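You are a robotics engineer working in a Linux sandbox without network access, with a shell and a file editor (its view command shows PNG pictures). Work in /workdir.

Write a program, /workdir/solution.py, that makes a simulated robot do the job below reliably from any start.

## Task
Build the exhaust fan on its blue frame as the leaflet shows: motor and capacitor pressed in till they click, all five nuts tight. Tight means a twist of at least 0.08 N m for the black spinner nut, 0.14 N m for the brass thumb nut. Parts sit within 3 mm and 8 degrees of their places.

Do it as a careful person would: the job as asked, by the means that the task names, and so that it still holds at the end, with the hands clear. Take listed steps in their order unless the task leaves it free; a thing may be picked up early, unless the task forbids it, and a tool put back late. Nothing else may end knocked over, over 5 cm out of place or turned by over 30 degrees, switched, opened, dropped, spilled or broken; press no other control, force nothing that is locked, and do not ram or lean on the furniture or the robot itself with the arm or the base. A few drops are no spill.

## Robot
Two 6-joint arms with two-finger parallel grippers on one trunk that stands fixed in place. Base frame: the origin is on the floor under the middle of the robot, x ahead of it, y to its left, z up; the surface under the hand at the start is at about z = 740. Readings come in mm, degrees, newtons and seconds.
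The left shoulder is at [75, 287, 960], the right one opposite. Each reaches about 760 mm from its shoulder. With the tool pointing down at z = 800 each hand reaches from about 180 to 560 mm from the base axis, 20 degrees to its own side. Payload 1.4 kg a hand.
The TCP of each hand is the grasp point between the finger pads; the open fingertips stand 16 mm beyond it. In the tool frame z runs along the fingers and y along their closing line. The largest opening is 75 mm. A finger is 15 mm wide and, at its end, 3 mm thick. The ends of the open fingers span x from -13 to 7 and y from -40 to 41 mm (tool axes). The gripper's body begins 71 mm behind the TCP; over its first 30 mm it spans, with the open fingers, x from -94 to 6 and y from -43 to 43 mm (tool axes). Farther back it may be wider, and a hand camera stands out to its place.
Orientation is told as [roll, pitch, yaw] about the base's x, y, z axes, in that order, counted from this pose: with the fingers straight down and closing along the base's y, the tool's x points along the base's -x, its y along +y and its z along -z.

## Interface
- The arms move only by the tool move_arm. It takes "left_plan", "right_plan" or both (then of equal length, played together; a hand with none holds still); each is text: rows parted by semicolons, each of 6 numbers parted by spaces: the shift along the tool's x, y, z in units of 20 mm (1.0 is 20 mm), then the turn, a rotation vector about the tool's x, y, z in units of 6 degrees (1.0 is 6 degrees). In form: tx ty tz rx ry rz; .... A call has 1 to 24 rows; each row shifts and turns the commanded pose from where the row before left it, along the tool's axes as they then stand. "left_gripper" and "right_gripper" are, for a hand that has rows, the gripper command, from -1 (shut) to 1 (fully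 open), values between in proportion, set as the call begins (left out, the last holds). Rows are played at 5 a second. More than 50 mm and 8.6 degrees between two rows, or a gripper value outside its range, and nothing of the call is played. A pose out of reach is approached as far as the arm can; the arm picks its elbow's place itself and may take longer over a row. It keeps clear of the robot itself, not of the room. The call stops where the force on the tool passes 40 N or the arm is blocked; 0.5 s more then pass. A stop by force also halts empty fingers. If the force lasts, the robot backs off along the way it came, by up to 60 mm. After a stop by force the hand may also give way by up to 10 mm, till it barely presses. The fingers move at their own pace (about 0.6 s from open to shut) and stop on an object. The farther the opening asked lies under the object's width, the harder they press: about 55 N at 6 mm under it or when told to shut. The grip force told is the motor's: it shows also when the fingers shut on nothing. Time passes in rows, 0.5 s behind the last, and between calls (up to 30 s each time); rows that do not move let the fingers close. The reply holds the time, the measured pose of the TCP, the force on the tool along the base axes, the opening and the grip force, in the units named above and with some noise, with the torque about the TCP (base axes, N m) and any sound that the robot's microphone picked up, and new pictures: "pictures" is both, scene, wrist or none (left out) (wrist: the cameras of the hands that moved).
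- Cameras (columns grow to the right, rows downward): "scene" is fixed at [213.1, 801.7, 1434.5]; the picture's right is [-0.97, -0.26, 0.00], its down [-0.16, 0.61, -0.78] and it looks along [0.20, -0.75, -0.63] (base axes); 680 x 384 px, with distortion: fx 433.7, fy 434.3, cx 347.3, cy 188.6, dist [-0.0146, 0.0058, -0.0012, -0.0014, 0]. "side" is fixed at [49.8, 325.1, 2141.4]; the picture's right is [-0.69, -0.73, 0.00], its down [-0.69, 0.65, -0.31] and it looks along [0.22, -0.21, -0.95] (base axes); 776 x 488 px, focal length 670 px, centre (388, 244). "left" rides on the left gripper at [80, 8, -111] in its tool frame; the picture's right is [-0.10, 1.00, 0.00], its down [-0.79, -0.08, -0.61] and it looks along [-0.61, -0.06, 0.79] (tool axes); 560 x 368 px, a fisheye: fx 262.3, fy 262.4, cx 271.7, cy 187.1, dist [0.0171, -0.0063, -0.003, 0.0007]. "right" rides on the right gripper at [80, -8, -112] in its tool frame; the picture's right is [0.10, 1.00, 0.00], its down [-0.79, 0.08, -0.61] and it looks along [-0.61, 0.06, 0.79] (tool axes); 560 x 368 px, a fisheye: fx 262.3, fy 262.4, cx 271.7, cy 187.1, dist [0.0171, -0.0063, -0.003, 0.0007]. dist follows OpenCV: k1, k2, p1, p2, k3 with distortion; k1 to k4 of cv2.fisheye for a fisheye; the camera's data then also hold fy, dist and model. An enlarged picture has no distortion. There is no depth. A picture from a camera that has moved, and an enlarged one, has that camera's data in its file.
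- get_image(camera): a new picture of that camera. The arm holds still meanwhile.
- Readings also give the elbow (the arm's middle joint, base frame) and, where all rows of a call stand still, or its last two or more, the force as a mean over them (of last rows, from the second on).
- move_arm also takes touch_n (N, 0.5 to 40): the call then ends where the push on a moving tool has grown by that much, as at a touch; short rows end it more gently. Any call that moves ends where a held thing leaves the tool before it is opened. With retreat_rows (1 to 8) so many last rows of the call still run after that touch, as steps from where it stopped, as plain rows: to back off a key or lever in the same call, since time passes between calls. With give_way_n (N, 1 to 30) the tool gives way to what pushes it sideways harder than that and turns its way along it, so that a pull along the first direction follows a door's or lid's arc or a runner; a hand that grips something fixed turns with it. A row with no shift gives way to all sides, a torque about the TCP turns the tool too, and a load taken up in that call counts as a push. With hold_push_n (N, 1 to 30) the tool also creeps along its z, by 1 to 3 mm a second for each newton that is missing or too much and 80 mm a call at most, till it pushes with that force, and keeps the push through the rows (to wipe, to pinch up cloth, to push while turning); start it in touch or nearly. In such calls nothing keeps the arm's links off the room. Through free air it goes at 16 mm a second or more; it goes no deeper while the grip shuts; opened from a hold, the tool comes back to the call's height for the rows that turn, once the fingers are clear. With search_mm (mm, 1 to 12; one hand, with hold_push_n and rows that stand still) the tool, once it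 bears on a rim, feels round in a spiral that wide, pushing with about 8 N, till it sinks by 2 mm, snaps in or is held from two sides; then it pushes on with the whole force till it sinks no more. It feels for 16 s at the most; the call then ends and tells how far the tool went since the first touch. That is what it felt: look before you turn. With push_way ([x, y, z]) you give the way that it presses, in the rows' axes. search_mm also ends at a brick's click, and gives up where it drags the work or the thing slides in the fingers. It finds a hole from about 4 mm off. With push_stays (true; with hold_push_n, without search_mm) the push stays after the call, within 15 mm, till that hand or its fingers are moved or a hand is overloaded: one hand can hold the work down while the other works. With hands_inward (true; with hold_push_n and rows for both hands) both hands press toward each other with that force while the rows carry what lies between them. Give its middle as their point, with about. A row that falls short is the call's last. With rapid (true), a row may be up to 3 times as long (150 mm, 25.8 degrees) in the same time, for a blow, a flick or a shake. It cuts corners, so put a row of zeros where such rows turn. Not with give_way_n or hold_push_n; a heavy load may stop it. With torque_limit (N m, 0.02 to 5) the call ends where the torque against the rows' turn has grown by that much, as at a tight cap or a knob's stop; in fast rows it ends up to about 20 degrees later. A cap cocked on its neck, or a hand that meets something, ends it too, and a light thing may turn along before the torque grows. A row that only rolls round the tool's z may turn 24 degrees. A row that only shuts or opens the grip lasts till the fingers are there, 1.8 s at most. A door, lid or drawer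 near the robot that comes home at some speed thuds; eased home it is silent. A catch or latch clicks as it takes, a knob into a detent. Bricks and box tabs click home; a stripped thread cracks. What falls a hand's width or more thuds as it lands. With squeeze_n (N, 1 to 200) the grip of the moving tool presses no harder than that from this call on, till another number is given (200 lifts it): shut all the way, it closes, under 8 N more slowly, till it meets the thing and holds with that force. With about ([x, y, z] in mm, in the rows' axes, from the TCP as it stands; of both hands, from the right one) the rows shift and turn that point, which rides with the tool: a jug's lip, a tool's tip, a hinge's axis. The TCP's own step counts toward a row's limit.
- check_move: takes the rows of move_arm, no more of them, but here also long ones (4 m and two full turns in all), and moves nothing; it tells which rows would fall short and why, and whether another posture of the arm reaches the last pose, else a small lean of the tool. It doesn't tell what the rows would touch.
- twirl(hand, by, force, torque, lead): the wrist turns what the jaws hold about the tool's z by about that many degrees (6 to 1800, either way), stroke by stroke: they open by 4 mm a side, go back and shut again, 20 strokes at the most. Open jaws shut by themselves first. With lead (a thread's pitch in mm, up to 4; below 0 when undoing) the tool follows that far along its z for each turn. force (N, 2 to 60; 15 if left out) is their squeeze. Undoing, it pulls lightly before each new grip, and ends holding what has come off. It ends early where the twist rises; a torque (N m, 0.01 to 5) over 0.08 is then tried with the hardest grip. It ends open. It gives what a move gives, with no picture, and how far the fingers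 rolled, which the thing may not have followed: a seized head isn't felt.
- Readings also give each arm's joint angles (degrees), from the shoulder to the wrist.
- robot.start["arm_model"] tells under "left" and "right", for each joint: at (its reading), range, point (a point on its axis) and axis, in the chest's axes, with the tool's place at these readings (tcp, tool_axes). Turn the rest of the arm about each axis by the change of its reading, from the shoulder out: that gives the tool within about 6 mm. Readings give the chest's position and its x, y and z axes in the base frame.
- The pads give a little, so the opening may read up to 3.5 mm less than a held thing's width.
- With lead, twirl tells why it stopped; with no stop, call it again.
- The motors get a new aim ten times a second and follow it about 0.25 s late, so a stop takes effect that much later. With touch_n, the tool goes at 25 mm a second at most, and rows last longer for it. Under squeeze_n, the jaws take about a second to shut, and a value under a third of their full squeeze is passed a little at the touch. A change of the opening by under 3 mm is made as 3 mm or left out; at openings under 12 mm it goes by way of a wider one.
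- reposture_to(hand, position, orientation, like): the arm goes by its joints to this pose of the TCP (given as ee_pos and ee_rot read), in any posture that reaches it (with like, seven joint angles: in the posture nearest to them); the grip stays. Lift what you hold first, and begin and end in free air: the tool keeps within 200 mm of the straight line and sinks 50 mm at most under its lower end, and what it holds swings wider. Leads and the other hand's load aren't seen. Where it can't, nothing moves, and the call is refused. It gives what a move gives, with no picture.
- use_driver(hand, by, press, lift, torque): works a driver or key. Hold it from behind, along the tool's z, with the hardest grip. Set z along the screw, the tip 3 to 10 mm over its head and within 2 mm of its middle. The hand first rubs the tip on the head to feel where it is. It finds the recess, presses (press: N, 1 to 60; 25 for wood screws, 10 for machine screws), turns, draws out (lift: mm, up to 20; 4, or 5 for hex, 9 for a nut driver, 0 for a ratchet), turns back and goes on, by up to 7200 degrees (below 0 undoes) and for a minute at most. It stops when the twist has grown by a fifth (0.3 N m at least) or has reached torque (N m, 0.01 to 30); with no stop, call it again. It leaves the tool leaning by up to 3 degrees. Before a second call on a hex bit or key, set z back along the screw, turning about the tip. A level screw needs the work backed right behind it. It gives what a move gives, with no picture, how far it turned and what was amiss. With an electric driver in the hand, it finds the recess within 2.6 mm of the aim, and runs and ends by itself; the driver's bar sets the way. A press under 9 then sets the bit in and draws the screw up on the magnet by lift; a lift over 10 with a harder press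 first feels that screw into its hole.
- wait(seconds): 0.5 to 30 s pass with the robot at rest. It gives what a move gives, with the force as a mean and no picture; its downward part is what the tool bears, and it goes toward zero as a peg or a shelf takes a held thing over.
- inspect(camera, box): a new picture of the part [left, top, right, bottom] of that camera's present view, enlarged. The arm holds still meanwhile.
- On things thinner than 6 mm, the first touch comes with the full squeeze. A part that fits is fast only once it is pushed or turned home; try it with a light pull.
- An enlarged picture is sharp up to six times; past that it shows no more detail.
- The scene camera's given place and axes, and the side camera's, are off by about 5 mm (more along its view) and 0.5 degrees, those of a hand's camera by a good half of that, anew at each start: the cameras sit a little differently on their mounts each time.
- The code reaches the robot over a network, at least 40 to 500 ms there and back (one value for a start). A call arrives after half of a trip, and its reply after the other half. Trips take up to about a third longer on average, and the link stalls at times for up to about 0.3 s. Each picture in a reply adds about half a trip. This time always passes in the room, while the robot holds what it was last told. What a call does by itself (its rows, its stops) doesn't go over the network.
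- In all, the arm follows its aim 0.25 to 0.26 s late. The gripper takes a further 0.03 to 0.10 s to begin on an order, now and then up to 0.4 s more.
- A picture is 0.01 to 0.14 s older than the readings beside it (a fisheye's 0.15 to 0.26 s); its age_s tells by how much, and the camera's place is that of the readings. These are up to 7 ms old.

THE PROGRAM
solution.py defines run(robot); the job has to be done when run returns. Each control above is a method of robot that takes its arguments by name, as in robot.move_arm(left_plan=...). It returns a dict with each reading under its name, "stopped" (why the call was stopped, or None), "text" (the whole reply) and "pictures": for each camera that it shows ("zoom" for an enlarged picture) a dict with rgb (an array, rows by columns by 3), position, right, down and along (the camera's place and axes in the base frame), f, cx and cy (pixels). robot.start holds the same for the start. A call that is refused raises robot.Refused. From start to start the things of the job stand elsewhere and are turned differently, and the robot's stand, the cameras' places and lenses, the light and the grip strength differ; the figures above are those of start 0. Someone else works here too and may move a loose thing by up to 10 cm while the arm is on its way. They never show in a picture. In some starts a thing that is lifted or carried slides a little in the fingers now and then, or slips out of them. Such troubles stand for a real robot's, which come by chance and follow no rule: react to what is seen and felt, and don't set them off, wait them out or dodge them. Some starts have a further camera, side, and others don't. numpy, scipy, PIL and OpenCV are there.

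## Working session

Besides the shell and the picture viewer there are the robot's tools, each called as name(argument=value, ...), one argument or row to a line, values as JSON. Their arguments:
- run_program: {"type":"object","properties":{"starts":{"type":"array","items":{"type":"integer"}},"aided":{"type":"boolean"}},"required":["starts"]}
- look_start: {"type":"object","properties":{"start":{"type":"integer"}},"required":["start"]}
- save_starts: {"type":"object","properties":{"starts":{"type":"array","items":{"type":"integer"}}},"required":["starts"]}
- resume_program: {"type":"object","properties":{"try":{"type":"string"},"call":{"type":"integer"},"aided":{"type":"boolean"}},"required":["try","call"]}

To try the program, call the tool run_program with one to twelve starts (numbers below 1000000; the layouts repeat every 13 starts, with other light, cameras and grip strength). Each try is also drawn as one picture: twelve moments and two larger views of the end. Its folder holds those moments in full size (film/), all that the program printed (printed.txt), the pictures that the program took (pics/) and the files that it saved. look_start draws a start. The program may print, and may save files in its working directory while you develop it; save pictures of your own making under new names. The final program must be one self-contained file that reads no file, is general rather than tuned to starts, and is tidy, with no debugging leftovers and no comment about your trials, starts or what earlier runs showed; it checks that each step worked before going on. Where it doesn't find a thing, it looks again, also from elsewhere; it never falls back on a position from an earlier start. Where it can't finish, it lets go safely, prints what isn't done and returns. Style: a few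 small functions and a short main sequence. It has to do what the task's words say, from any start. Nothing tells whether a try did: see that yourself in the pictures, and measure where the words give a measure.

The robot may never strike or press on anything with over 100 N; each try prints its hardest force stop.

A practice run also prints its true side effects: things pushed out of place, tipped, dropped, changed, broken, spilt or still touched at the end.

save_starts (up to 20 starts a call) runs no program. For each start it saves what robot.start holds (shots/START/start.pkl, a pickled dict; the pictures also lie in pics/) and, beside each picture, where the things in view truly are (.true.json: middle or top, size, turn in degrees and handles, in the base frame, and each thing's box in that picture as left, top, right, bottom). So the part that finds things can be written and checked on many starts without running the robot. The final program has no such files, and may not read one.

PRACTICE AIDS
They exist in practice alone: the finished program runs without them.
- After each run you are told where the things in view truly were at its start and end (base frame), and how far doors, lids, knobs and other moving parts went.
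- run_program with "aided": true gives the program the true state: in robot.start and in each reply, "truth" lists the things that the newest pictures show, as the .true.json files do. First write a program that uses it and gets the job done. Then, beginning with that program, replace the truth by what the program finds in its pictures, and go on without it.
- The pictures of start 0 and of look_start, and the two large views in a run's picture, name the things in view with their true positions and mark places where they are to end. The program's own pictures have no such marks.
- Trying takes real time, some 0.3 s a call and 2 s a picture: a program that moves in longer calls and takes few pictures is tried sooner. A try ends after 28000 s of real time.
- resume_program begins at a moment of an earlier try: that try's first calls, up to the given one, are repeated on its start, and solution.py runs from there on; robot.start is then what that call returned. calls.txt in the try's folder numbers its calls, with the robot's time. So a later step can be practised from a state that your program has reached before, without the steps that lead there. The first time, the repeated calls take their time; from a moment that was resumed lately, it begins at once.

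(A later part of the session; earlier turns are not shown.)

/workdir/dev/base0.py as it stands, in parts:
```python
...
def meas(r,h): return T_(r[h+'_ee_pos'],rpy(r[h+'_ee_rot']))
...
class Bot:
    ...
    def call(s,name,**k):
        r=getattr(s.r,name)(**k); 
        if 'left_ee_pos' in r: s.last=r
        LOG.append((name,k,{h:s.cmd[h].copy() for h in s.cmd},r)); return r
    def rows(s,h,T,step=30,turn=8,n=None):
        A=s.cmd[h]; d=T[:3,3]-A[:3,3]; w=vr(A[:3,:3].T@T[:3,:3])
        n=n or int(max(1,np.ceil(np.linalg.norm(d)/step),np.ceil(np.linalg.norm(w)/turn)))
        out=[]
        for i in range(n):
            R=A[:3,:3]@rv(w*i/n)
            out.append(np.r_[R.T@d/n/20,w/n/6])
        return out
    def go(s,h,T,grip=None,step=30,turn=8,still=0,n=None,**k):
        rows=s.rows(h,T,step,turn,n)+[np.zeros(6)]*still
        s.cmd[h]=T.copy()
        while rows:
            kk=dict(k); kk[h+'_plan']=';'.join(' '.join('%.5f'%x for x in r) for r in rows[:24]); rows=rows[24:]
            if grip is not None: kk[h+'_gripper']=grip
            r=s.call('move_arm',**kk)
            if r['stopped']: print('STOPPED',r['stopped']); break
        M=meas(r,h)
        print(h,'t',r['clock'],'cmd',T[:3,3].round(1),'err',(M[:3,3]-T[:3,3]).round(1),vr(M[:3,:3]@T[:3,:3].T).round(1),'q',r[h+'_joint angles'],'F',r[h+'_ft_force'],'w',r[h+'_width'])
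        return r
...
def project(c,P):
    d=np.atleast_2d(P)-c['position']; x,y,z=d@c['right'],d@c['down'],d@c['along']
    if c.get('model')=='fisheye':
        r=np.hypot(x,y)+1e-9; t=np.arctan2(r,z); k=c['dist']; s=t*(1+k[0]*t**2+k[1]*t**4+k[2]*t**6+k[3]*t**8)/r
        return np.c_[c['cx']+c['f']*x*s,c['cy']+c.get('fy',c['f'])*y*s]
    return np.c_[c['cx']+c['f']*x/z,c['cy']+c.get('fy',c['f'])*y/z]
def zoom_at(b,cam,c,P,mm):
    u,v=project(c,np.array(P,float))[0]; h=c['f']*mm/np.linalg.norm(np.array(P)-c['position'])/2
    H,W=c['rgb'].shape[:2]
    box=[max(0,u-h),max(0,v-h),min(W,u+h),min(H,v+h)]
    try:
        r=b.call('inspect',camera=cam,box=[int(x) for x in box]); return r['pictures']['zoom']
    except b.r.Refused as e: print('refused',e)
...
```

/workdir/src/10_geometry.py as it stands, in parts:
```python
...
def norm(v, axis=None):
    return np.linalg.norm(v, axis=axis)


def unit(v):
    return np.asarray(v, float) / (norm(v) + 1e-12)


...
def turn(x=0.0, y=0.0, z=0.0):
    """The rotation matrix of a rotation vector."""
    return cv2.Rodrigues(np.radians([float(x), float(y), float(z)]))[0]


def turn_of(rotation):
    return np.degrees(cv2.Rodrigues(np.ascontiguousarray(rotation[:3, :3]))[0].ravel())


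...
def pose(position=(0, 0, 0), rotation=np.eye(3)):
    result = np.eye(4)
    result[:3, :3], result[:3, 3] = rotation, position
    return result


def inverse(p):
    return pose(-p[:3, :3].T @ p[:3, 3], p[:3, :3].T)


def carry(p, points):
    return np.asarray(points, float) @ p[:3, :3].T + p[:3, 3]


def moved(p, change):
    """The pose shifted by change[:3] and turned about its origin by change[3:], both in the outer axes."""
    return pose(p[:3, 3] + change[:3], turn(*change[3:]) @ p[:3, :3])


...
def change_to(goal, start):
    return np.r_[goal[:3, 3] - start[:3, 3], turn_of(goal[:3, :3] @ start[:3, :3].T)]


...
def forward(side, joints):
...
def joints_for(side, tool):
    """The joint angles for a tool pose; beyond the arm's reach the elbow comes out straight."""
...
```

View /workdir/v/m.png

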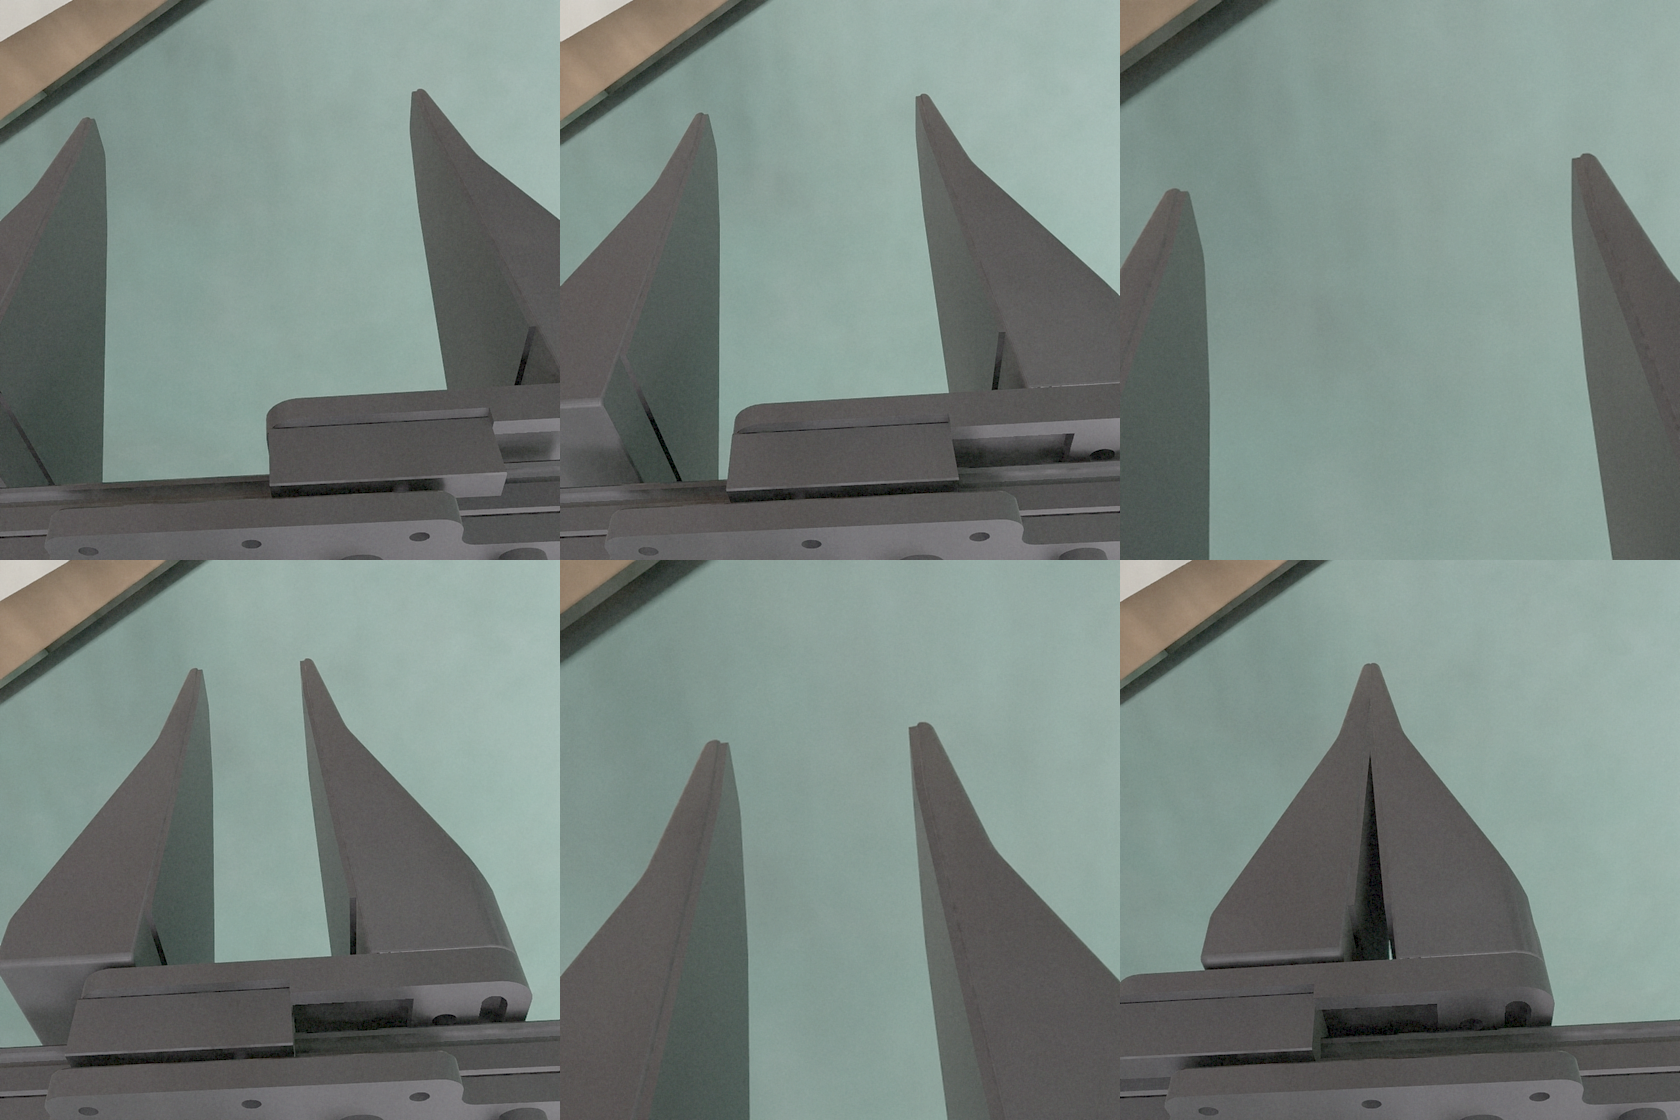

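```bash
cd /workdir; cat > src/20_solids.py <<'E'


# ---------------------------------------------------------------- solids and their edges
# An edge sample is a row of six numbers: a point and the edge's direction there.

def line(a, b, step=2.0):
    a, b = np.array(a, float), np.array(b, float)
    count = int(max(2, norm(b - a) // step))
    return np.c_[a + np.outer((np.arange(count) + 0.5) / count, b - a), np.tile(unit(b - a), (count, 1))]


def lines(corners, step=2.0):
    return np.vstack([line(a, b, step) for a, b in zip(corners, corners[1:])])


def ring(radius, z, at=(0, 0), span=(0, 360)):
    count = int((12 + 6 * radius ** 0.6) * (span[1] - span[0]) / 360)
    a = np.radians(span[0] + (span[1] - span[0]) * (np.arange(count) + 0.5) / count)
    return np.c_[at[0] + radius * np.cos(a), at[1] + radius * np.sin(a), a * 0 + z, -np.sin(a), np.cos(a), a * 0]


def carry_edges(p, edges):
    return np.c_[carry(p, edges[:, :3]), edges[:, 3:] @ p[:3, :3].T]


def quartered(edges):
    return np.vstack([carry_edges(pose(rotation=turn(z=90 * k)), edges) for k in range(4)])


def faces_of(corners):
    return np.unique(ConvexHull(corners).equations.round(6), axis=0)


class Lathe:
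    """A convex outline of (radius, height) corners, spun about an upright axis."""

    def __init__(self, corners, at=(0, 0), rings=None, limbs=None, span=(0, 360)):
        corners = np.array(corners, float)
        self.at = np.array(at, float)
        solid = corners[:, 0].min() == 0
        self.faces = faces_of(np.vstack([corners, corners * [-1, 1]]) if solid else corners)
        self.radius = corners[:, 0].max()
        heights = corners[corners[:, 0] == self.radius, 1]
        self.limbs = [(heights.min(), heights.max())] if limbs is None else limbs
        rings = corners[corners[:, 0] > 0] if rings is None else rings
        self.rings = [ring(r, z, at, span) for r, z in rings]
        outline = lines(np.c_[corners, corners[:, 0] * 0][list(range(len(corners))) + [0]], 5)
        self.points = np.vstack([ring(r, z, at)[::2 if r > 8 else 5, :3] for r, z in np.r_[outline[:, :2], corners]])

    def distance(self, points):
        flat = np.c_[np.hypot(*(points[:, :2] - self.at).T), points[:, 2]]
        return (flat @ self.faces[:, :2].T + self.faces[:, 2]).max(1)

    def edges(self, eye):
        away = eye[:2] - self.at
        half = np.arccos(min(1, self.radius / (norm(away) + 1e-9)))
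        angles = np.arctan2(away[1], away[0]) + np.array([-half, half])
        sides = self.at + self.radius * np.c_[np.cos(angles), np.sin(angles)]
        return self.rings + [line([*p, low], [*p, high], 1.5 + (high - low) / 25)
                             for p in sides for low, high in self.limbs if high - low > 2]


class Block:
    """The convex hull of some corners, less an upright round hole through the origin."""

    def __init__(self, corners, hole=0):
        self.corners, self.hole = np.array(corners, float), hole
        self.faces = faces_of(self.corners)
        axes = [np.linspace(a, b, int((b - a) / 7) + 2) for a, b in zip(self.corners.min(0), self.corners.max(0))]
        grid = np.array(list(itertools.product(*axes)))
        self.points = np.vstack([self.corners, grid[abs(self.distance(grid) + 1.9) < 2]])

    def distance(self, points):
        outer = (points @ self.faces[:, :3].T + self.faces[:, 3]).max(1)
        return np.maximum(outer, self.hole - np.hypot(*points[:, :2].T)) if self.hole else outer

    def edges(self, eye):
        return []


def box(xs, ys, zs, hole=0):
    return Block(list(itertools.product(xs, ys, zs)), hole)


class Shape:
    """Some solids, and further edges (marks) that show on them."""

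    def __init__(self, *solids, marks=()):
        self.solids, self.marks = solids, list(marks)
        self.points = np.vstack([solid.points for solid in solids])
        self.middle = (self.points.min(0) + self.points.max(0)) / 2
        self.reach = norm(self.points - self.middle, 1).max()

    def distance(self, points):
        return np.min([solid.distance(points) for solid in self.solids], 0)

    def edges(self, eye):
        return np.vstack(self.marks + [edge for solid in self.solids for edge in solid.edges(eye)])

    def hides(self, points, eye, margin):
        """Which of the points it hides from the eye, if grown by the margin."""
        rays = eye - points
        rays /= norm(rays, 1)[:, None]
        closest = ((self.middle - points) * rays).sum(1)
        near = norm(points + rays * closest[:, None] - self.middle, 1) < self.reach + margin
        along = np.maximum(closest - self.reach, 0.5)
        end = np.minimum(closest + self.reach, norm(eye - points, 1))
        hidden = np.zeros(len(points), bool)
        open_rays = np.flatnonzero(near & (along < end))
        while len(open_rays):
            gap = self.distance(points[open_rays] + rays[open_rays] * along[open_rays, None]) - margin
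            hidden[open_rays] = gap < 0
            along[open_rays] += np.maximum(gap, 0.7)
            open_rays = open_rays[(gap >= 0) & (along[open_rays] < end[open_rays])]
        return hidden
E
cat > src/40_vision.py <<'E'


# ---------------------------------------------------------------- fitting shapes to pictures

LIGHT_AND_HUES = np.array([[0.3, 0.55, 0.15], [1.2, -1.2, 0], [0.6, 0.6, -1.2]], np.float32)


def camera_pose(picture):
    u, _, v = np.linalg.svd(np.array([picture["right"], picture["down"], picture["along"]]).T)
    return pose(picture["position"], u @ v)


def sample(image, pixels):
    pixels = np.asarray(pixels, np.float32)
    grid = pixels.reshape(len(pixels), -1, 2)
    values = cv2.remap(image, grid[..., 0], grid[..., 1], cv2.INTER_LINEAR, borderMode=cv2.BORDER_REPLICATE)
    return values.reshape(pixels.shape[:-1] + image.shape[2:])


class View:
    """A picture, the pose of its camera and the (shape, pose) pairs that block the sight."""

    def __init__(self, picture, camera, blockers=()):
        self.rgb, self.camera, self.blockers = picture["rgb"], camera, list(blockers)
        self.focal = np.array([picture["f"], picture.get("fy", picture["f"])])
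        self.centre = np.array([picture["cx"], picture["cy"]])
        self.fisheye = picture["dist"] if picture.get("model") == "fisheye" else None
        self.size = np.array(self.rgb.shape[1::-1])
        self.tones = cv2.GaussianBlur(self.rgb.astype(np.float32) @ LIGHT_AND_HUES.T, (0, 0), 1.0)

    @property
    def eye(self):
        return self.camera[:3, 3]

    def bent(self, angle):
        return angle * (1 + sum(k * angle ** (2 * i + 2) for i, k in enumerate(self.fisheye)))

    def pixels(self, points):
        p = carry(inverse(self.camera), np.atleast_2d(points))
        if self.fisheye is None:
            return self.centre + self.focal * p[:, :2] / np.maximum(p[:, 2:], 1)
        radius = np.hypot(p[:, :1], p[:, 1:2]) + 1e-9
        return self.centre + self.focal * p[:, :2] / radius * self.bent(np.arctan2(radius, p[:, 2:]))

    def shows(self, points, border=4):
        pixels = self.pixels(points)
        return ((pixels > border) & (pixels < self.size - 1 - border)).all(1)

    def scale(self, point):
        """Pixels to the mm at a point."""
        return self.focal[0] / norm(point - self.eye)

    def blocked(self, points, margin=0.8):
        hidden = np.zeros(len(points), bool)
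        for shape, place in self.blockers:
            back = inverse(place)
            hidden |= shape.hides(carry(back, points), carry(back, self.eye), margin)
        return hidden

    def edges_of(self, shape, place):
        """The shape's edge samples that are in sight, in its own axes."""
        eye = carry(inverse(place), self.eye)
        edges = shape.edges(eye)
        edges = edges[self.shows(carry(place, edges[:, :3]))]
        edges = edges[~shape.hides(edges[:, :3], eye, -0.08)]
        return edges[~self.blocked(carry(place, edges[:, :3]))]

    def across(self, edges):
        """Where edge samples fall in the picture, and the directions across them."""
        pixels = self.pixels(edges[:, :3])
        along = self.pixels(edges[:, :3] + 0.1 * edges[:, 3:]) - pixels
        return pixels, along[:, ::-1] * [1, -1] / (norm(along, 1)[:, None] + 1e-9)

    def nearest_steps(self, pixels, normals, spread):
        """For each pixel: how far along its normal the likeliest step in tone lies, and how clear it is."""
        steps = np.arange(-int(2 * spread) - 3, int(2 * spread) + 4)
        tones = np.mean([sample(self.tones, (pixels + side * normals[:, ::-1] * [1, -1])[:, None]
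                                + steps[:, None] * normals[:, None]) for side in (-1.5, 0, 1.5)], 0)
        slope = norm(tones[:, 2:] - tones[:, :-2], 2)
        before, here, after = slope[:, :-2], slope[:, 1:-1], slope[:, 2:]
        contrast = here / (tones[:, 2:-2, 0] + 25) * (here >= before) * (here > after)
        best = (np.minimum(contrast, 0.25) * np.exp(-0.5 * (steps[2:-2] / spread) ** 2)).argmax(1)
        at = np.arange(len(best)), best
        fraction = 0.5 * (before[at] - after[at]) / (before[at] - 2 * here[at] + after[at] - 1e-6)
        return steps[2:-2][best] + np.clip(fraction, -0.5, 0.5), np.clip((contrast[at] - 0.03) / 0.1, 0, 1)


def edge_errors(view, edges, place, spread):
    """Misses in pixels, their weights, and how they change with the pose."""
    edges = carry_edges(place, edges)
    pixels, normals = view.across(edges)
    misses, weights = view.nearest_steps(pixels, normals, spread)
    slopes = np.array([((view.pixels(edges[:, :3] + 0.05 * axis) - pixels) * normals).sum(1) / 0.05
                       for axis in np.eye(3)]).T
    return misses, weights, np.c_[slopes, np.radians(np.cross(edges[:, :3] - place[:3, 3], slopes))]


def fit(shape, guess, views, doubt, spread=8.0, start=None):
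    """Draws the shape's edges onto those in the views. doubt: how far the guess may be off (6 numbers).
    Gives the pose and the share of the edges in sight that were met."""
    place = guess if start is None else start
    stiffness = np.diag(1 / np.square(doubt, dtype=float))
    schedule = [max(2.0, spread * 0.7 ** k) for k in range(int(np.log(spread / 2) / 0.36) + 4)]
    for step, width in enumerate(schedule):
        if step % 3 == 0:
            seen = [(view, view.edges_of(shape, place)) for view in views]
            seen = [(view, edges) for view, edges in seen if len(edges) > 8]
            if not seen:
                return guess, 0.0
        misses, clear, slopes = map(np.concatenate, zip(*(edge_errors(*pair, place, width) for pair in seen)))
        change, back = np.zeros(6), change_to(guess, place)
        for soft in width / np.array([1, 2, 3, 3]):
            weights = clear / (1 + ((misses - slopes @ change) / soft) ** 2) ** 2 * 400 / len(misses) / soft ** 2 / 2
            change = np.linalg.solve(slopes.T @ (slopes * weights[:, None]) + stiffness,
                                     slopes.T @ (weights * misses) + stiffness @ back)
        place = moved(place, change)
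    return place, float(np.mean(clear * (abs(misses - slopes @ change) < 1.2)))


def slide(shape, guesses, view, reach):
    """Slides each guess up to reach mm over the picture to where it meets the most edges; best first."""
    scale = view.scale(carry(guesses[0], shape.middle))
    step = max(2.0, reach * scale / 14)
    tones = cv2.GaussianBlur(view.tones, (0, 0), step * 0.6)
    slopes = [cv2.Sobel(tones, -1, *order) * step / 8 / (tones[..., :1] + 25) for order in ((1, 0), (0, 1))]
    ticks = np.arange(-int(reach * scale / step), int(reach * scale / step) + 1) * step
    shifts = np.array([s for s in itertools.product(ticks, ticks) if np.hypot(*s) <= reach * scale])
    results = []
    for guess in guesses:
        edges = view.edges_of(shape, guess)
        if len(edges) < 12:
            continue
        pixels, normals = view.across(carry_edges(guess, edges[::1 + len(edges) // 160]))
        dx, dy = (sample(slope, pixels + shifts[:, None]) for slope in slopes)
        across = norm(dx * normals[:, :1] + dy * normals[:, 1:], 2)
        along = norm(dx * normals[:, 1:] - dy * normals[:, :1], 2)
        scores = np.minimum(np.maximum(across - 1.5 * along, 0), 0.12).mean(1)
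        middle = carry(guess, shape.middle)
        per_mm = (view.pixels(middle + np.eye(3)[:2]) - view.pixels(middle)).T
        results.append((scores.max(), moved(guess, np.r_[np.linalg.solve(per_mm, shifts[scores.argmax()]), 0])))
    return [place for _, place in sorted(results, key=lambda result: -result[0])]
E
cat > dev/lib.py <<'E'
"""Loads src/*.py into this namespace (dev only) and adds drawing helpers."""
import glob as _g, pickle, os, sys, time
for _f in sorted(_g.glob('/workdir/src/*.py')): exec(compile(open(_f).read(), _f, 'exec'))
np.set_printoptions(precision=2, suppress=True, linewidth=200)
def overlay(view, items, sc=1, gamma=0.7):
    im = (255*(view.rgb[..., ::-1]/255.)**gamma).astype(np.uint8)
    im = cv2.resize(im, None, fx=sc, fy=sc, interpolation=cv2.INTER_CUBIC)
    for k, (shape, place) in enumerate(items):
        e = view.edges_of(shape, place)
        if len(e):
            for u in view.pixels(carry(place, e[:, :3])):
                cv2.circle(im, tuple((((u+.5)*sc-.5)*16).astype(int)), 12, [(0,255,0),(255,0,255),(0,255,255),(255,255,0)][k%4], -1, cv2.LINE_AA, 4)
    return im
def sheet(ims, cols=3, out='/workdir/v/m.png', size=None):
    if size: ims = [cv2.resize(i, None, fx=size/max(i.shape[:2]), fy=size/max(i.shape[:2]), interpolation=cv2.INTER_AREA) for i in ims]
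    H = max(i.shape[0] for i in ims); W = max(i.shape[1] for i in ims)
    ims = [cv2.copyMakeBorder(i, 0, H-i.shape[0], 0, W-i.shape[1], 0) for i in ims]
    ims += [ims[0]*0]*(-len(ims) % cols)
    cv2.imwrite(out, np.vstack([np.hstack(ims[i:i+cols]) for i in range(0, len(ims), cols)]))
def label(im, s, y=14):
    cv2.putText(im, str(s), (3, y), 0, .5, (0, 0, 0), 3); cv2.putText(im, str(s), (3, y), 0, .5, (0, 255, 255), 1); return im
E
cat > dev/fingerfit.py <<'E'
import sys; sys.path.insert(0,'/workdir/dev')
from lib import *
from base0 import meas
L=pickle.load(open('runs/007_start0/log.pkl','rb')); V={'left':[],'right':[]}
for n,k,cmd,r in L:
    if 'left_ee_pos' in r: last=r
    if n=='inspect' and len(V[k['camera']])<7:
        h=k['camera']; c=r['pictures']['zoom']; M=inverse(meas(last,h))@camera_pose(c)
        if not V[h]: M0=M
        V[h].append((View(c,M0),last[h+'_width'])); print(h,k['box'],last[h+'_width'],c['f'])
x0=np.array([0.5,15, .6,5.7, 1.5,-14.2, 2.4,4.6,7.5,-12.4,10.1,17.4, .6,2.0, 0.])
def polys(x):
    inner=[(-5.6,x[0],15),(-14,x[2],x[3]),(-32,x[4],-14.2)]
    outer=[(6.9,x[6],12.3),(6.9,x[7],1),(6.9,x[8],x[9]),(6.9,x[10],-20.2),(6.9,x[11],-38)]
    return inner,outer,[(6,0.9,16.3),(6,2.1,16.3)]
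def edges(x,w):
    i,o,t=polys(x); out=[]
    for P,n in((i,10),(o,8),(t,6)):
        for a,b in zip(P,P[1:]):
            a=np.array(a,float);b=np.array(b,float); s=(np.arange(n)[:,None]+.5)/n; out.append(np.c_[a+(b-a)*s,np.tile(unit(b-a),(n,1))])
    e=np.vstack(out); e[:,1]+=w/2
    return np.vstack([e,e*[1,-1,1,1,-1,1]])
x=x0.copy(); P={'left':pose((-3.9,-1.9,2.8)),'right':pose()}
for h in P:
    v,w=V[h][1]
    class S: 
        middle=np.zeros(3); edges=staticmethod(lambda eye:edges(x,w)); hides=staticmethod(lambda p,e,m:np.zeros(len(p),bool))
    P[h]=fit(S,P[h],[v],[9,9,9,.01,.01,.01],24)[0]; print(P[h][:3,3])
for it in range(8):
    A=[];b=[];sp=[6,4,3,2,2,2,2,2][it]
    for j,h in enumerate(P):
        for v,w in V[h]:
            if w<5: continue
            e=edges(x,w); ok=v.shows(carry(P[h],e[:,:3])); m,c,J=edge_errors(v,e[ok],P[h],sp); u,n=v.across(carry_edges(P[h],e[ok]))
            K=np.array([((v.pixels(carry(P[h],edges(x+.01*d,w)[ok,:3]))-u)*n).sum(1)/.01 for d in np.eye(len(x))]).T
            W=np.sqrt(c/(1+(m/sp)**2)**2); JJ=np.zeros((len(m),12)); JJ[:,6*j:6*j+6]=J
            A.append(np.c_[JJ,K]*W[:,None]); b.append(m*W)
            if it==7: print(h,w,np.median(abs(m)).round(2),(abs(m)<1).mean().round(2))
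    A=np.vstack(A+[np.diag(np.r_[[0,0,0,3,3,3]*2,np.ones(len(x))*.5])]); d=np.linalg.lstsq(A,np.r_[np.concatenate(b),np.zeros(12+len(x))],rcond=None)[0]
    for j,h in enumerate(P): P[h]=moved(P[h],d[6*j:6*j+6])
    x+=d[12:]
print(x,polys(x.round(2)))
for h in P: print(h,change_to(P[h],pose()),(inverse(P[h])@V[h][0][0].camera)[:3,3])
ims=[]
for h in P:
    v,w=V[h][4]; ims.append(overlay(v,[(S,P[h])],1.4))
sheet(ims,2)
E
python3 dev/fingerfit.py
```

```text
left [180, 120, 380, 320] 74.9 637.1
left [180, 120, 380, 320] 49.0 637.1
left [215, 120, 335, 240] 49.0 1177.4
left [180, 120, 380, 320] 23.0 637.1
left [215, 120, 335, 240] 23.0 1177.4
left [180, 120, 380, 320] 0.0 637.1
left [215, 120, 335, 240] 0.0 1177.4
right [180, 120, 380, 320] 74.9 637.1
right [180, 120, 380, 320] 49.0 637.1
right [215, 120, 335, 240] 49.0 1177.4
right [180, 120, 380, 320] 23.0 637.1
right [215, 120, 335, 240] 23.0 1177.4
right [180, 120, 380, 320] 0.0 637.1
right [215, 120, 335, 240] 0.0 1177.4
[-5.08 -2.04  6.38]
[-3.7   0.36 -0.07]
left 74.9 0.13 0.98
left 49.0 0.14 0.99
left 49.0 0.2 0.9
left 23.0 0.11 0.99
left 23.0 0.19 0.94
right 74.9 0.18 0.94
right 49.0 0.12 0.98
right 49.0 0.21 0.87
right 23.0 0.1 0.98
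right 23.0 0.21 0.92
[  0.17  15.    -0.14   3.25   1.04 -14.2    3.25   5.2    7.59 -12.49  10.72  18.1    0.6    2.     0.  ] ([(-5.6, np.float64(0.17), 15), (-14, np.float64(-0.14), np.float64(3.25)), (-32, np.float64(1.04), -14.2)], [(6.9, np.float64(3.25), 12.3), (6.9, np.float64(5.2), 1), (6.9, np.float64(7.59), np.float64(-12.49)), (6.9, np.float64(10.72), -20.2), (6.9, np.float64(18.1), -38)], [(6, 0.9, 16.3), (6, 2.1, 16.3)])
left [-4.4  -1.85  3.06 -0.02 -0.2   0.05] [  83.3     8.01 -114.84]
right [-3.2   0.2  -3.26 -0.12 -0.52 -0.08] [  82.72   -7.5  -109.45]
```

View /workdir/v/m.png

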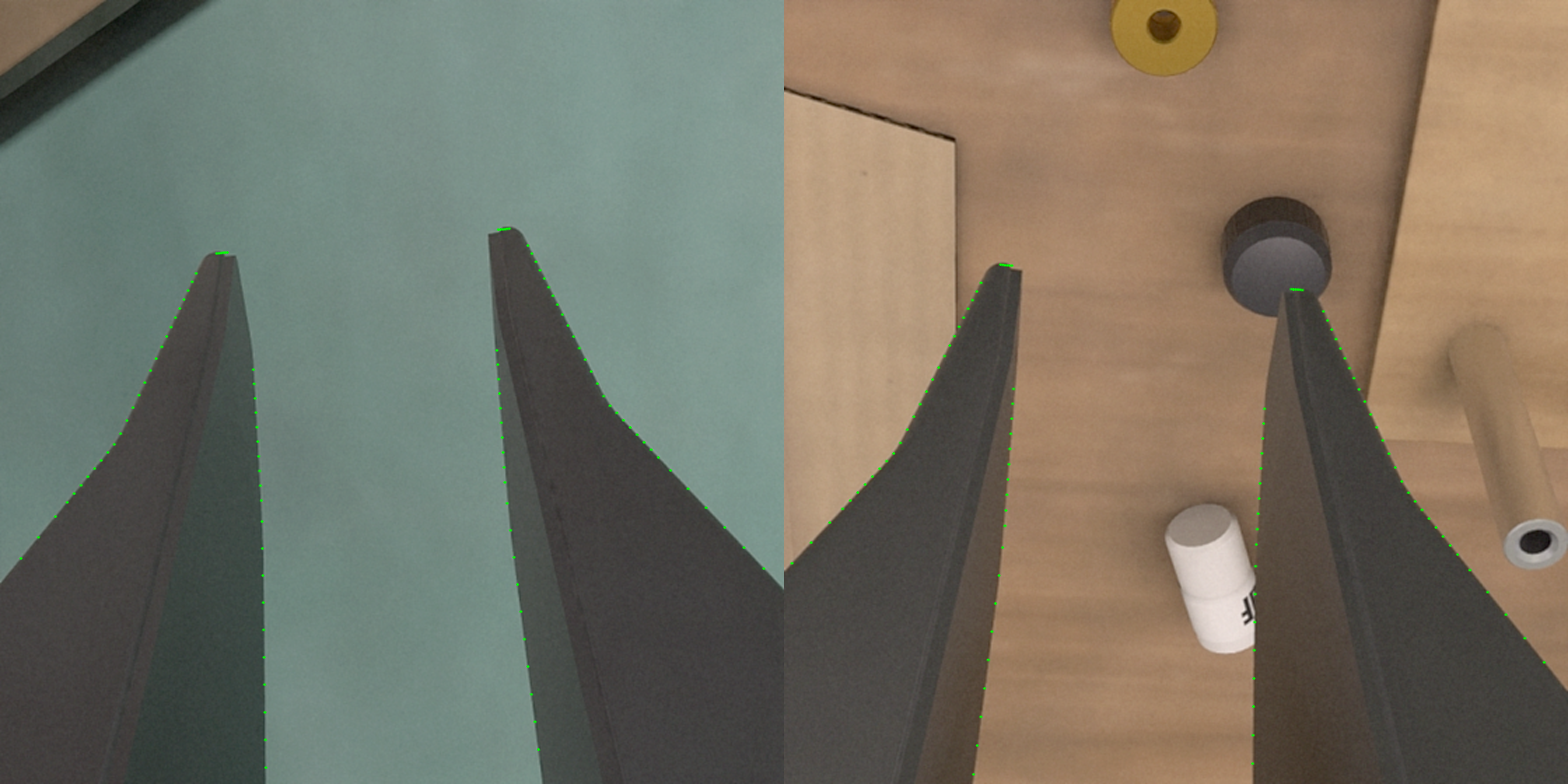

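```bash
cd /workdir; cat > src/30_parts.py <<'E'


# ---------------------------------------------------------------- the fan's parts and the hand
# Each part has its origin in the middle of its foot, and its z axis points up when it is in place.

STUDS = [np.array([x, y]) for x in (-66.0, 66.0) for y in (-66.0, 66.0)]
CAPACITOR_CUP = np.array([52.9, 0.0])


def frame_shape():
    quarter = np.vstack([line([80, -70, 5], [80, 70, 5], 5), ring(65.8, 5, span=(18, 72))])
    spokes = [line([34, y, 5], [55, y, 5], 4) for y in (-7.05, 7.05)]
    spokes = quartered(np.vstack(spokes))[sum(map(len, spokes)):]
    return Shape(
        box((-80, 80), (-80, 80), (0, 5), hole=65.8), box((-66, 66), (-7.05, 7.05), (0, 5)),
        box((-7.05, 7.05), (-66, 66), (0, 5)), box((0, 66), (-12.5, 12.5), (0, 5)),
        Lathe([(25.4, 0), (29.6, 0), (29.6, 20.45), (25.4, 20.45)], rings=[(29.6, 20.45), (25.4, 20.45)],
              limbs=[], span=(-65, 245)),
        Lathe([(10.35, 0), (12.87, 0), (12.87, 18.5), (10.35, 18.5)], CAPACITOR_CUP,
              rings=[(12.87, 18.5), (10.35, 18.5)], limbs=[]),
        *[Lathe([(0, 5), (2.9, 5), (2.9, 99.5), (2.4, 100.1), (0, 100.1)], stud, rings=[(2.4, 100.1)],
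                limbs=[(6, 20), (88, 99)]) for stud in STUDS],
        marks=[quartered(quarter), spokes] + [line([34, y, 5], [55, y, 5], 4) for y in (-12.5, 12.5)])


FRAME = frame_shape()
MOTOR = Shape(Lathe([(0, 0), (23.5, 0), (25, 1.5), (25, 34.5), (23.5, 36), (0, 36)]),
              Lathe([(0, 36), (4, 36), (4, 81), (0, 81)], rings=[(4, 81)]),
              Lathe([(0, 81), (2.9, 81), (2.9, 92), (0, 92)], rings=[(2.9, 92)]),
              box((-6, 6), (-35, -24), (3, 25)))
CAPACITOR = Shape(Lathe([(0, 0), (8.5, 0), (10, 1.5), (10, 38.5), (8.5, 40), (0, 40)]))
COLLAR = Shape(Lathe([(4.3, 1), (5.3, 0), (8.5, 0), (8.5, 12), (5.3, 12), (4.3, 11)]))
ROTOR = Shape(Lathe([(4.4, 0), (17, 0), (17, 20), (4.4, 20)]), Lathe([(4.4, 20), (11, 20), (11, 30), (4.4, 30)]))
SPINNER = Shape(Lathe([(0, 0), (13, 0), (13, 15), (10.5, 18), (0, 18)]))
SPACER = Shape(Lathe([(3.3, 1), (4.3, 0), (6.5, 0), (6.5, 76), (4.3, 76), (3.3, 75)]))
NUT = Shape(Lathe([(3.2, 7), (11, 7), (11, 15), (3.2, 15)]), Lathe([(3.2, 0), (6, 0), (6, 7), (3.2, 7)]))

FINGER_TIP = [(x, y, z) for x, z, thick in ((6.9, 16.3, 2.8), (-5.6, 16.3, 2.8), (-14, 5.7, 4.5), (6.9, -12.5, 7.6),
                                            (-31, -12.5, 7.6)) for y in (0, thick)]
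FINGER_ROOT = [(x, y, z) for x, z, thick in ((6.9, -12.5, 7.6), (-31, -12.5, 7.6), (6.9, -66, 29), (-94, -62, 29))
               for y in (0.5, thick)]
FINGER_EDGES = np.vstack([
    lines([(-5.6, 0.17, 15), (-14, -0.14, 3.25), (-32, 1.04, -14.2)]), line((6, 0.9, 16.3), (6, 2.1, 16.3), 0.15),
    lines([(6.9, 3.25, 12.3), (6.9, 5.2, 1), (6.9, 7.59, -12.5), (6.9, 10.72, -20.2), (6.9, 18.1, -38)])])
FINGERS = [Shape(*(Block(np.array(piece) * [1, side, 1]) for piece in (FINGER_TIP, FINGER_ROOT))) for side in (1, -1)]
PALM = Shape(box((-94, 9), (-50, 50), (-101, -62)), box((-82, -6), (-38, 38), (-270, -101)))
CAMERA = Shape(box((66, 112), (-26, 26), (-146, -100)), box((-10, 70), (-16, 16), (-140, -112)))


def hand_shapes(tool, opening):
    return [(PALM, tool)] + [(finger, tool @ pose((0, side * opening / 2, 0))) for finger, side in zip(FINGERS, (1, -1))]


def finger_outline(opening):
    """The fingers' outline as the hand's camera sees it."""
    edges = FINGER_EDGES + [0, opening / 2, 0, 0, 0, 0]
    return Shape(box((-1, 1), (-1, 1), (0, 2)), marks=[edges, edges * [1, -1, 1, 1, -1, 1]])
E
cat > src/50_hand.py <<'E'


# ---------------------------------------------------------------- moving a hand

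FULLY_OPEN = 74.9


def row_text(before, after):
    step = inverse(before) @ after
    return " ".join("%.5f" % value for value in np.r_[step[:3, 3] / 20, turn_of(step) / 6])


class Hand:
    """One arm. Its poses are true ones: the readings corrected by the errors found in calibration."""

    def __init__(self, robot, side):
        self.robot, self.side, self.reply = robot, side, robot.start
        self.errors = np.zeros(12)  # six joint offsets, a shift of the shoulder, a turn of the camera
        self.aim = self.reading
        self.mount = inverse(self.reading) @ camera_pose(robot.start["pictures"][side])
        self.lens = robot.start["pictures"][side]
        self.load = None

    @property
    def reading(self):
        roll, pitch, yaw = self.reply[self.side + "_ee_rot"]
        return pose(self.reply[self.side + "_ee_pos"], turn(z=yaw) @ turn(y=pitch) @ turn(x=roll) @ FINGERS_DOWN)

    @property
    def opening(self):
        return self.reply[self.side + "_width"]

    @property
    def force(self):
        return np.array(self.reply[self.side + "_ft_force"])

    @property
    def tool(self):
        return self.corrected(self.reading)

    @property
    def goal(self):
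        return self.corrected(self.aim)

    def corrected(self, reading):
        return moved(forward(self.side, joints_for(self.side, reading) + self.errors[:6]), np.r_[self.errors[6:9], 0])

    def joints(self, tool):
        return joints_for(self.side, moved(tool, np.r_[-self.errors[6:9], 0])) - self.errors[:6]

    def slack(self, tool):
        """How many degrees the joint nearest to its limit has left at a pose."""
        joints = self.joints(tool)
        return min((joints - JOINT_LOW).min(), (JOINT_HIGH - joints).min())

    def camera_at(self, tool):
        return tool @ pose(rotation=turn(*self.errors[9:])) @ self.mount

    def call(self, control, **arguments):
        self.reply = getattr(self.robot, control)(**arguments)
        return self.reply

    def play(self, path, opening=None, **options):
        """Plays joint angles as rows. Gives the reason if the arm was stopped."""
        if opening is not None:
            options[self.side + "_gripper"] = float(np.clip(2 * opening / FULLY_OPEN - 1, -1, 1))
        aims = [forward(self.side, joints) for joints in path]
        for first in range(0, len(aims), 24):
            part = [self.aim] + aims[first:first + 24]
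            options[self.side + "_plan"] = ";".join(map(row_text, part, part[1:]))
            stopped = self.call("move_arm", **options)["stopped"]
            self.aim = self.reading if stopped else part[-1]
            if stopped:
                return stopped
        return None

    def straight(self, start, end, step):
        change = change_to(end, start)
        count = int(max(norm(change[:3]) / step, norm(change[3:]) / min(7.5, step))) + 1
        return [self.joints(moved(start, change * (k + 1) / count)) for k in range(count)]

    def swung(self, start, end, step=40):
        first, last = self.joints(start), self.joints(end)
        for count in itertools.count(1 + int(abs(last - first).max() / 8)):
            path = np.linspace(first, last, count + 1)
            tools = [forward(self.side, joints) for joints in path]
            changes = np.array(list(map(change_to, tools, tools[1:])))
            if norm(changes[:, :3], 1).max() < step and norm(changes[:, 3:], 1).max() < 8:
                return list(path[1:])

    def shift(self, change, step=12, **options):
        return self.play(self.straight(self.goal, moved(self.goal, change), step), **options)

    def move(self, tool, step=12, **options):
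        """Goes straight by what is missing to the pose."""
        return self.shift(change_to(tool, self.tool), step, **options)

    def stay(self, rows=1, **options):
        return self.play([self.joints(self.goal)] * rows, **options)

    def settle(self, tool, within=0.6, tries=4):
        for _ in range(tries):
            change = change_to(tool, self.tool)
            if norm(change[:3]) < within and norm(change[3:]) < within + 0.3:
                break
            self.shift(change * [1, 1, 1, 0.6, 0.6, 0.6] * 0.85)

    def view(self, picture):
        tool = self.tool
        load = [(self.load.shape, tool @ self.load.held)] if self.load else []
        return View(picture, self.camera_at(tool), hand_shapes(tool, self.opening) + load)

    def zoom(self, points):
        """An enlarged picture that holds the points."""
        lens = View(self.lens, self.camera_at(self.tool))
        pixels = lens.pixels(points)
        low, high = pixels.min(0), pixels.max(0)
        size = np.clip((high - low).max(), 80, lens.size[1])
        corner = np.clip((low + high - size) / 2, 0, lens.size - size)
        reply = self.robot.inspect(camera=self.side, box=[int(v) for v in np.r_[corner, corner + size]])
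        return self.view(reply["pictures"]["zoom"])

    def wide_view(self):
        return self.view(self.robot.get_image(camera=self.side)["pictures"][self.side])
E
cat > dev/t1.py <<'E'
import sys; sys.path.insert(0,'/workdir/dev')
from lib import *
from base0 import meas
L=pickle.load(open('runs/005_start0/log.pkl','rb'))
Z=[]
for n,k,cmd,r in L:
    if 'left_ee_pos' in r: last=r
    if n=='inspect': Z.append((k['camera'],r['pictures']['zoom'],last,r.get('truth')))
for i,(h,c,last,tr) in enumerate(Z): print(i,h,c['f'],[t['name'][-10:] for t in tr or []])
t=time.time(); h,c,last,tr=Z[17]; v=View(c,camera_pose(c),hand_shapes(meas(last,h),74.9))
g=[pose((466,63,740),turn(z=a)) for a in range(0,360,8)]
s=slide(FRAME,g,v,45); print(time.time()-t)
for p in s[:4]:
    P,q=fit(FRAME,p,[v],[30,30,30,6,6,6],16); print(change_to(P,pose()),q,time.time()-t)
E
python3 dev/t1.py
```

```text
0 right 1069.1 [' fan frame', 'aft collar', ' red rotor', ' duct ring', 'lack guard', 'ong spacer', 'ong spacer', 'ong spacer', 'ong spacer', 'grey motor', ' capacitor', 'pinner nut', ' thumb nut', ' thumb nut', ' thumb nut', ' thumb nut']
1 right 1439.4 [' fan frame', 'aft collar', ' red rotor', ' duct ring', 'lack guard', 'ong spacer', 'ong spacer', 'ong spacer', 'ong spacer', 'grey motor', ' capacitor', 'pinner nut', ' thumb nut', ' thumb nut', ' thumb nut', ' thumb nut']
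2 right 1242.9 [' fan frame', 'aft collar', ' red rotor', ' duct ring', 'lack guard', 'ong spacer', 'ong spacer', 'ong spacer', 'ong spacer', 'grey motor', ' capacitor', 'pinner nut', ' thumb nut', ' thumb nut', ' thumb nut', ' thumb nut']
3 right 805.8 [' fan frame', 'aft collar', ' red rotor', ' duct ring', 'lack guard', 'ong spacer', 'ong spacer', 'ong spacer', 'ong spacer', 'grey motor', ' capacitor', 'pinner nut', ' thumb nut', ' thumb nut', ' thumb nut', ' thumb nut']
4 right 911.5 [' fan frame', 'aft collar', ' red rotor', ' duct ring', 'lack guard', 'ong spacer', 'ong spacer', 'ong spacer', 'ong spacer', 'grey motor', ' capacitor', 'pinner nut', ' thumb nut', ' thumb nut', ' thumb nut', ' thumb nut']
5 right 1330.1 [' fan frame', 'aft collar', ' red rotor', ' duct ring', 'lack guard', 'ong spacer', 'ong spacer', 'ong spacer', 'ong spacer', 'grey motor', ' capacitor', 'pinner nut', ' thumb nut', ' thumb nut', ' thumb nut', ' thumb nut']
6 right 951.2 [' fan frame', 'aft collar', ' red rotor', ' duct ring', 'lack guard', 'ong spacer', 'ong spacer', 'ong spacer', 'ong spacer', 'grey motor', ' capacitor', 'pinner nut', ' thumb nut', ' thumb nut', ' thumb nut', ' thumb nut']
7 right 2089.1 [' fan frame', 'aft collar', ' red rotor', ' duct ring', 'lack guard', 'ong spacer', 'ong spacer', 'ong spacer', 'ong spacer', 'grey motor', ' capacitor', 'pinner nut', ' thumb nut', ' thumb nut', ' thumb nut', ' thumb nut']
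8 right 1568.3 [' fan frame', 'aft collar', ' red rotor', ' duct ring', 'lack guard', 'ong spacer', 'ong spacer', 'ong spacer', 'ong spacer', 'grey motor', ' capacitor', 'pinner nut', ' thumb nut', ' thumb nut', ' thumb nut', ' thumb nut']
9 right 1585.7 [' fan frame', 'aft collar', ' red rotor', ' duct ring', 'lack guard', 'ong spacer', 'ong spacer', 'ong spacer', 'ong spacer', 'grey motor', ' capacitor', 'pinner nut', ' thumb nut', ' thumb nut', ' thumb nut', ' thumb nut']
10 right 1983.5 [' fan frame', 'aft collar', ' red rotor', ' duct ring', 'lack guard', 'ong spacer', 'ong spacer', 'ong spacer', 'ong spacer', 'grey motor', ' capacitor', 'pinner nut', ' thumb nut', ' thumb nut', ' thumb nut', ' thumb nut']
11 left 732.6 [' fan frame', 'aft collar', ' red rotor', ' duct ring', 'lack guard', 'ong spacer', 'ong spacer', 'ong spacer', 'ong spacer', 'grey motor', ' capacitor', 'pinner nut', ' thumb nut', ' thumb nut', ' thumb nut', ' thumb nut']
12 left 1854.3 [' fan frame', 'aft collar', ' red rotor', ' duct ring', 'lack guard', 'ong spacer', 'ong spacer', 'ong spacer', 'ong spacer', 'grey motor', ' capacitor', 'pinner nut', ' thumb nut', ' thumb nut', ' thumb nut', ' thumb nut']
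13 left 473.8 [' fan frame', 'aft collar', ' red rotor', ' duct ring', 'lack guard', 'ong spacer', 'ong spacer', 'ong spacer', 'ong spacer', 'grey motor', ' capacitor', 'pinner nut', ' thumb nut', ' thumb nut', ' thumb nut', ' thumb nut']
14 left 2089.1 [' fan frame', 'aft collar', ' red rotor', ' duct ring', 'lack guard', 'ong spacer', 'ong spacer', 'ong spacer', 'ong spacer', 'grey motor', ' capacitor', 'pinner nut', ' thumb nut', ' thumb nut', ' thumb nut', ' thumb nut']
15 left 483.4 [' fan frame', 'aft collar', ' red rotor', ' duct ring', 'lack guard', 'ong spacer', 'ong spacer', 'ong spacer', 'ong spacer', 'grey motor', ' capacitor', 'pinner nut', ' thumb nut', ' thumb nut', ' thumb nut', ' thumb nut']
16 left 1193.4 [' fan frame', 'aft collar', ' red rotor', ' duct ring', 'lack guard', 'ong spacer', 'ong spacer', 'ong spacer', 'ong spacer', 'grey motor', ' capacitor', 'pinner nut', ' thumb nut', ' thumb nut', ' thumb nut', ' thumb nut']
17 left 948.8 [' fan frame', 'aft collar', ' red rotor', ' duct ring', 'lack guard', 'ong spacer', 'ong spacer', 'ong spacer', 'ong spacer', 'grey motor', ' capacitor', 'pinner nut', ' thumb nut', ' thumb nut', ' thumb nut', ' thumb nut']
18 left 2004.4 [' fan frame', 'aft collar', ' red rotor', ' duct ring', 'lack guard', 'ong spacer', 'ong spacer', 'ong spacer', 'ong spacer', 'grey motor', ' capacitor', 'pinner nut', ' thumb nut', ' thumb nut', ' thumb nut', ' thumb nut']
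19 right 723.8 [' fan frame', 'aft collar', ' red rotor', ' duct ring', 'lack guard', 'ong spacer', 'ong spacer', 'ong spacer', 'ong spacer', 'grey motor', ' capacitor', 'pinner nut', ' thumb nut', ' thumb nut', ' thumb nut', ' thumb nut']
20 scene 927.0 [' fan frame', 'aft collar', ' red rotor', ' duct ring', 'lack guard', 'ong spacer', 'ong spacer', 'ong spacer', 'ong spacer', 'grey motor', ' capacitor', 'pinner nut', ' thumb nut', ' thumb nut', ' thumb nut', ' thumb nut']
0.739452600479126
[470.57  54.47 739.56  -2.1   -5.58 -94.61] 0.2622046172618866 0.7664082050323486
[468.13  54.69 739.14  -0.17  -7.86 -89.8 ] 0.25943925976753235 0.7920525074005127
[463.58  56.45 743.16   4.65  -2.77 -83.55] 0.1988193392753601 0.8217346668243408
[470.67  53.14 740.61  -1.68   0.71  86.68] 0.46386662125587463 0.8480911254882812
```

```bash
cd /workdir; cat > dev/t2.py <<'E'
import sys; sys.path.insert(0,'/workdir/dev')
from lib import *
import json
ims=[]
for s in range(13):
    st=pickle.load(open(f'shots/{s}/start.pkl','rb'))
    for h in('left','right'):
        c=st['pictures'][h]; v=View(c,camera_pose(c)); g=np.array([(x,y,740) for x in range(260,600,6) for y in range(-300,300,6)]); g=g[v.shows(g)]
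        col=sample(v.rgb.astype(np.float32),v.pixels(g))+2; uv=np.log(col[:,[0,2]]/col[:,1:2]); w=uv[:,0]-uv[:,1]>.25
        print(s,h[0],np.median(col[w],0),np.median(uv[w],0),np.percentile(uv[w],[10,90],0).T.ravel(),end=' | ' if h=='left' else '\n')
        if h=='right' or s in(0,8,10): ims.append(label(c['rgb'][:300,40:520,::-1].copy(),f'{s}{h}'))
sheet(ims,4)
E
python3 dev/t2.py
```

```text
0 l [114.45  87.21  65.81] [ 0.25 -0.29] [ 0.22  0.29 -0.34 -0.21] | 0 r [109.47  78.94  56.42] [ 0.31 -0.34] [ 0.27  0.34 -0.39 -0.23]
1 l [129.62 101.8   75.47] [ 0.23 -0.3 ] [ 0.19  0.26 -0.34 -0.23] | 1 r [135.75 101.29  76.93] [ 0.27 -0.28] [ 0.23  0.3  -0.31 -0.21]
2 l [120.46  86.56  58.19] [ 0.3  -0.39] [ 0.11  0.34 -0.46 -0.21] | 2 r [143.   101.84  71.16] [ 0.32 -0.38] [ 0.17  0.38 -0.53 -0.25]
3 l [133.55  97.66  68.96] [ 0.29 -0.36] [ 0.25  0.32 -0.4  -0.27] | 3 r [132.97  97.31  68.53] [ 0.29 -0.35] [ 0.24  0.33 -0.4  -0.22]
4 l [104.08  81.53  62.47] [ 0.21 -0.27] [ 0.18  0.26 -0.32 -0.18] | 4 r [108.56  85.44  64.06] [ 0.21 -0.29] [ 0.17  0.24 -0.33 -0.2 ]
5 l [123.95  96.44  72.  ] [ 0.24 -0.29] [ 0.21  0.26 -0.34 -0.24] | 5 r [111.56  86.96  63.82] [ 0.23 -0.31] [ 0.21  0.27 -0.37 -0.25]
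6 l [151.66 115.39  83.06] [ 0.26 -0.33] [ 0.22  0.29 -0.38 -0.27] | 6 r [149.09 112.09  77.59] [ 0.27 -0.37] [ 0.24  0.3  -0.43 -0.31]
7 l [152.61 115.54  84.28] [ 0.26 -0.32] [ 0.23  0.29 -0.35 -0.22] | 7 r [135.36 104.31  77.7 ] [ 0.25 -0.29] [ 0.22  0.27 -0.33 -0.23]
8 l [124.61  94.84  69.13] [ 0.26 -0.32] [ 0.24  0.28 -0.36 -0.24] | 8 r [120.72  93.81  68.88] [ 0.23 -0.31] [ 0.21  0.26 -0.35 -0.24]
9 l [150.59 114.63  80.06] [ 0.26 -0.36] [ 0.22  0.29 -0.4  -0.29] | 9 r [139.04 100.29  70.93] [ 0.3  -0.35] [ 0.25  0.33 -0.39 -0.21]
10 l [144.7  113.37  87.  ] [ 0.23 -0.27] [ 0.2   0.25 -0.31 -0.21] | 10 r [162.39 130.24  98.41] [ 0.21 -0.28] [ 0.17  0.23 -0.32 -0.23]
11 l [136.17 109.77  80.28] [ 0.2  -0.32] [ 0.16  0.22 -0.35 -0.26] | 11 r [137.38 104.04  73.12] [ 0.25 -0.36] [ 0.21  0.28 -0.4  -0.27]
12 l [128.53  91.36  64.67] [ 0.32 -0.35] [ 0.16  0.35 -0.41 -0.18] | 12 r [133.02  91.56  63.88] [ 0.35 -0.38] [ 0.22  0.43 -0.46 -0.21]
```

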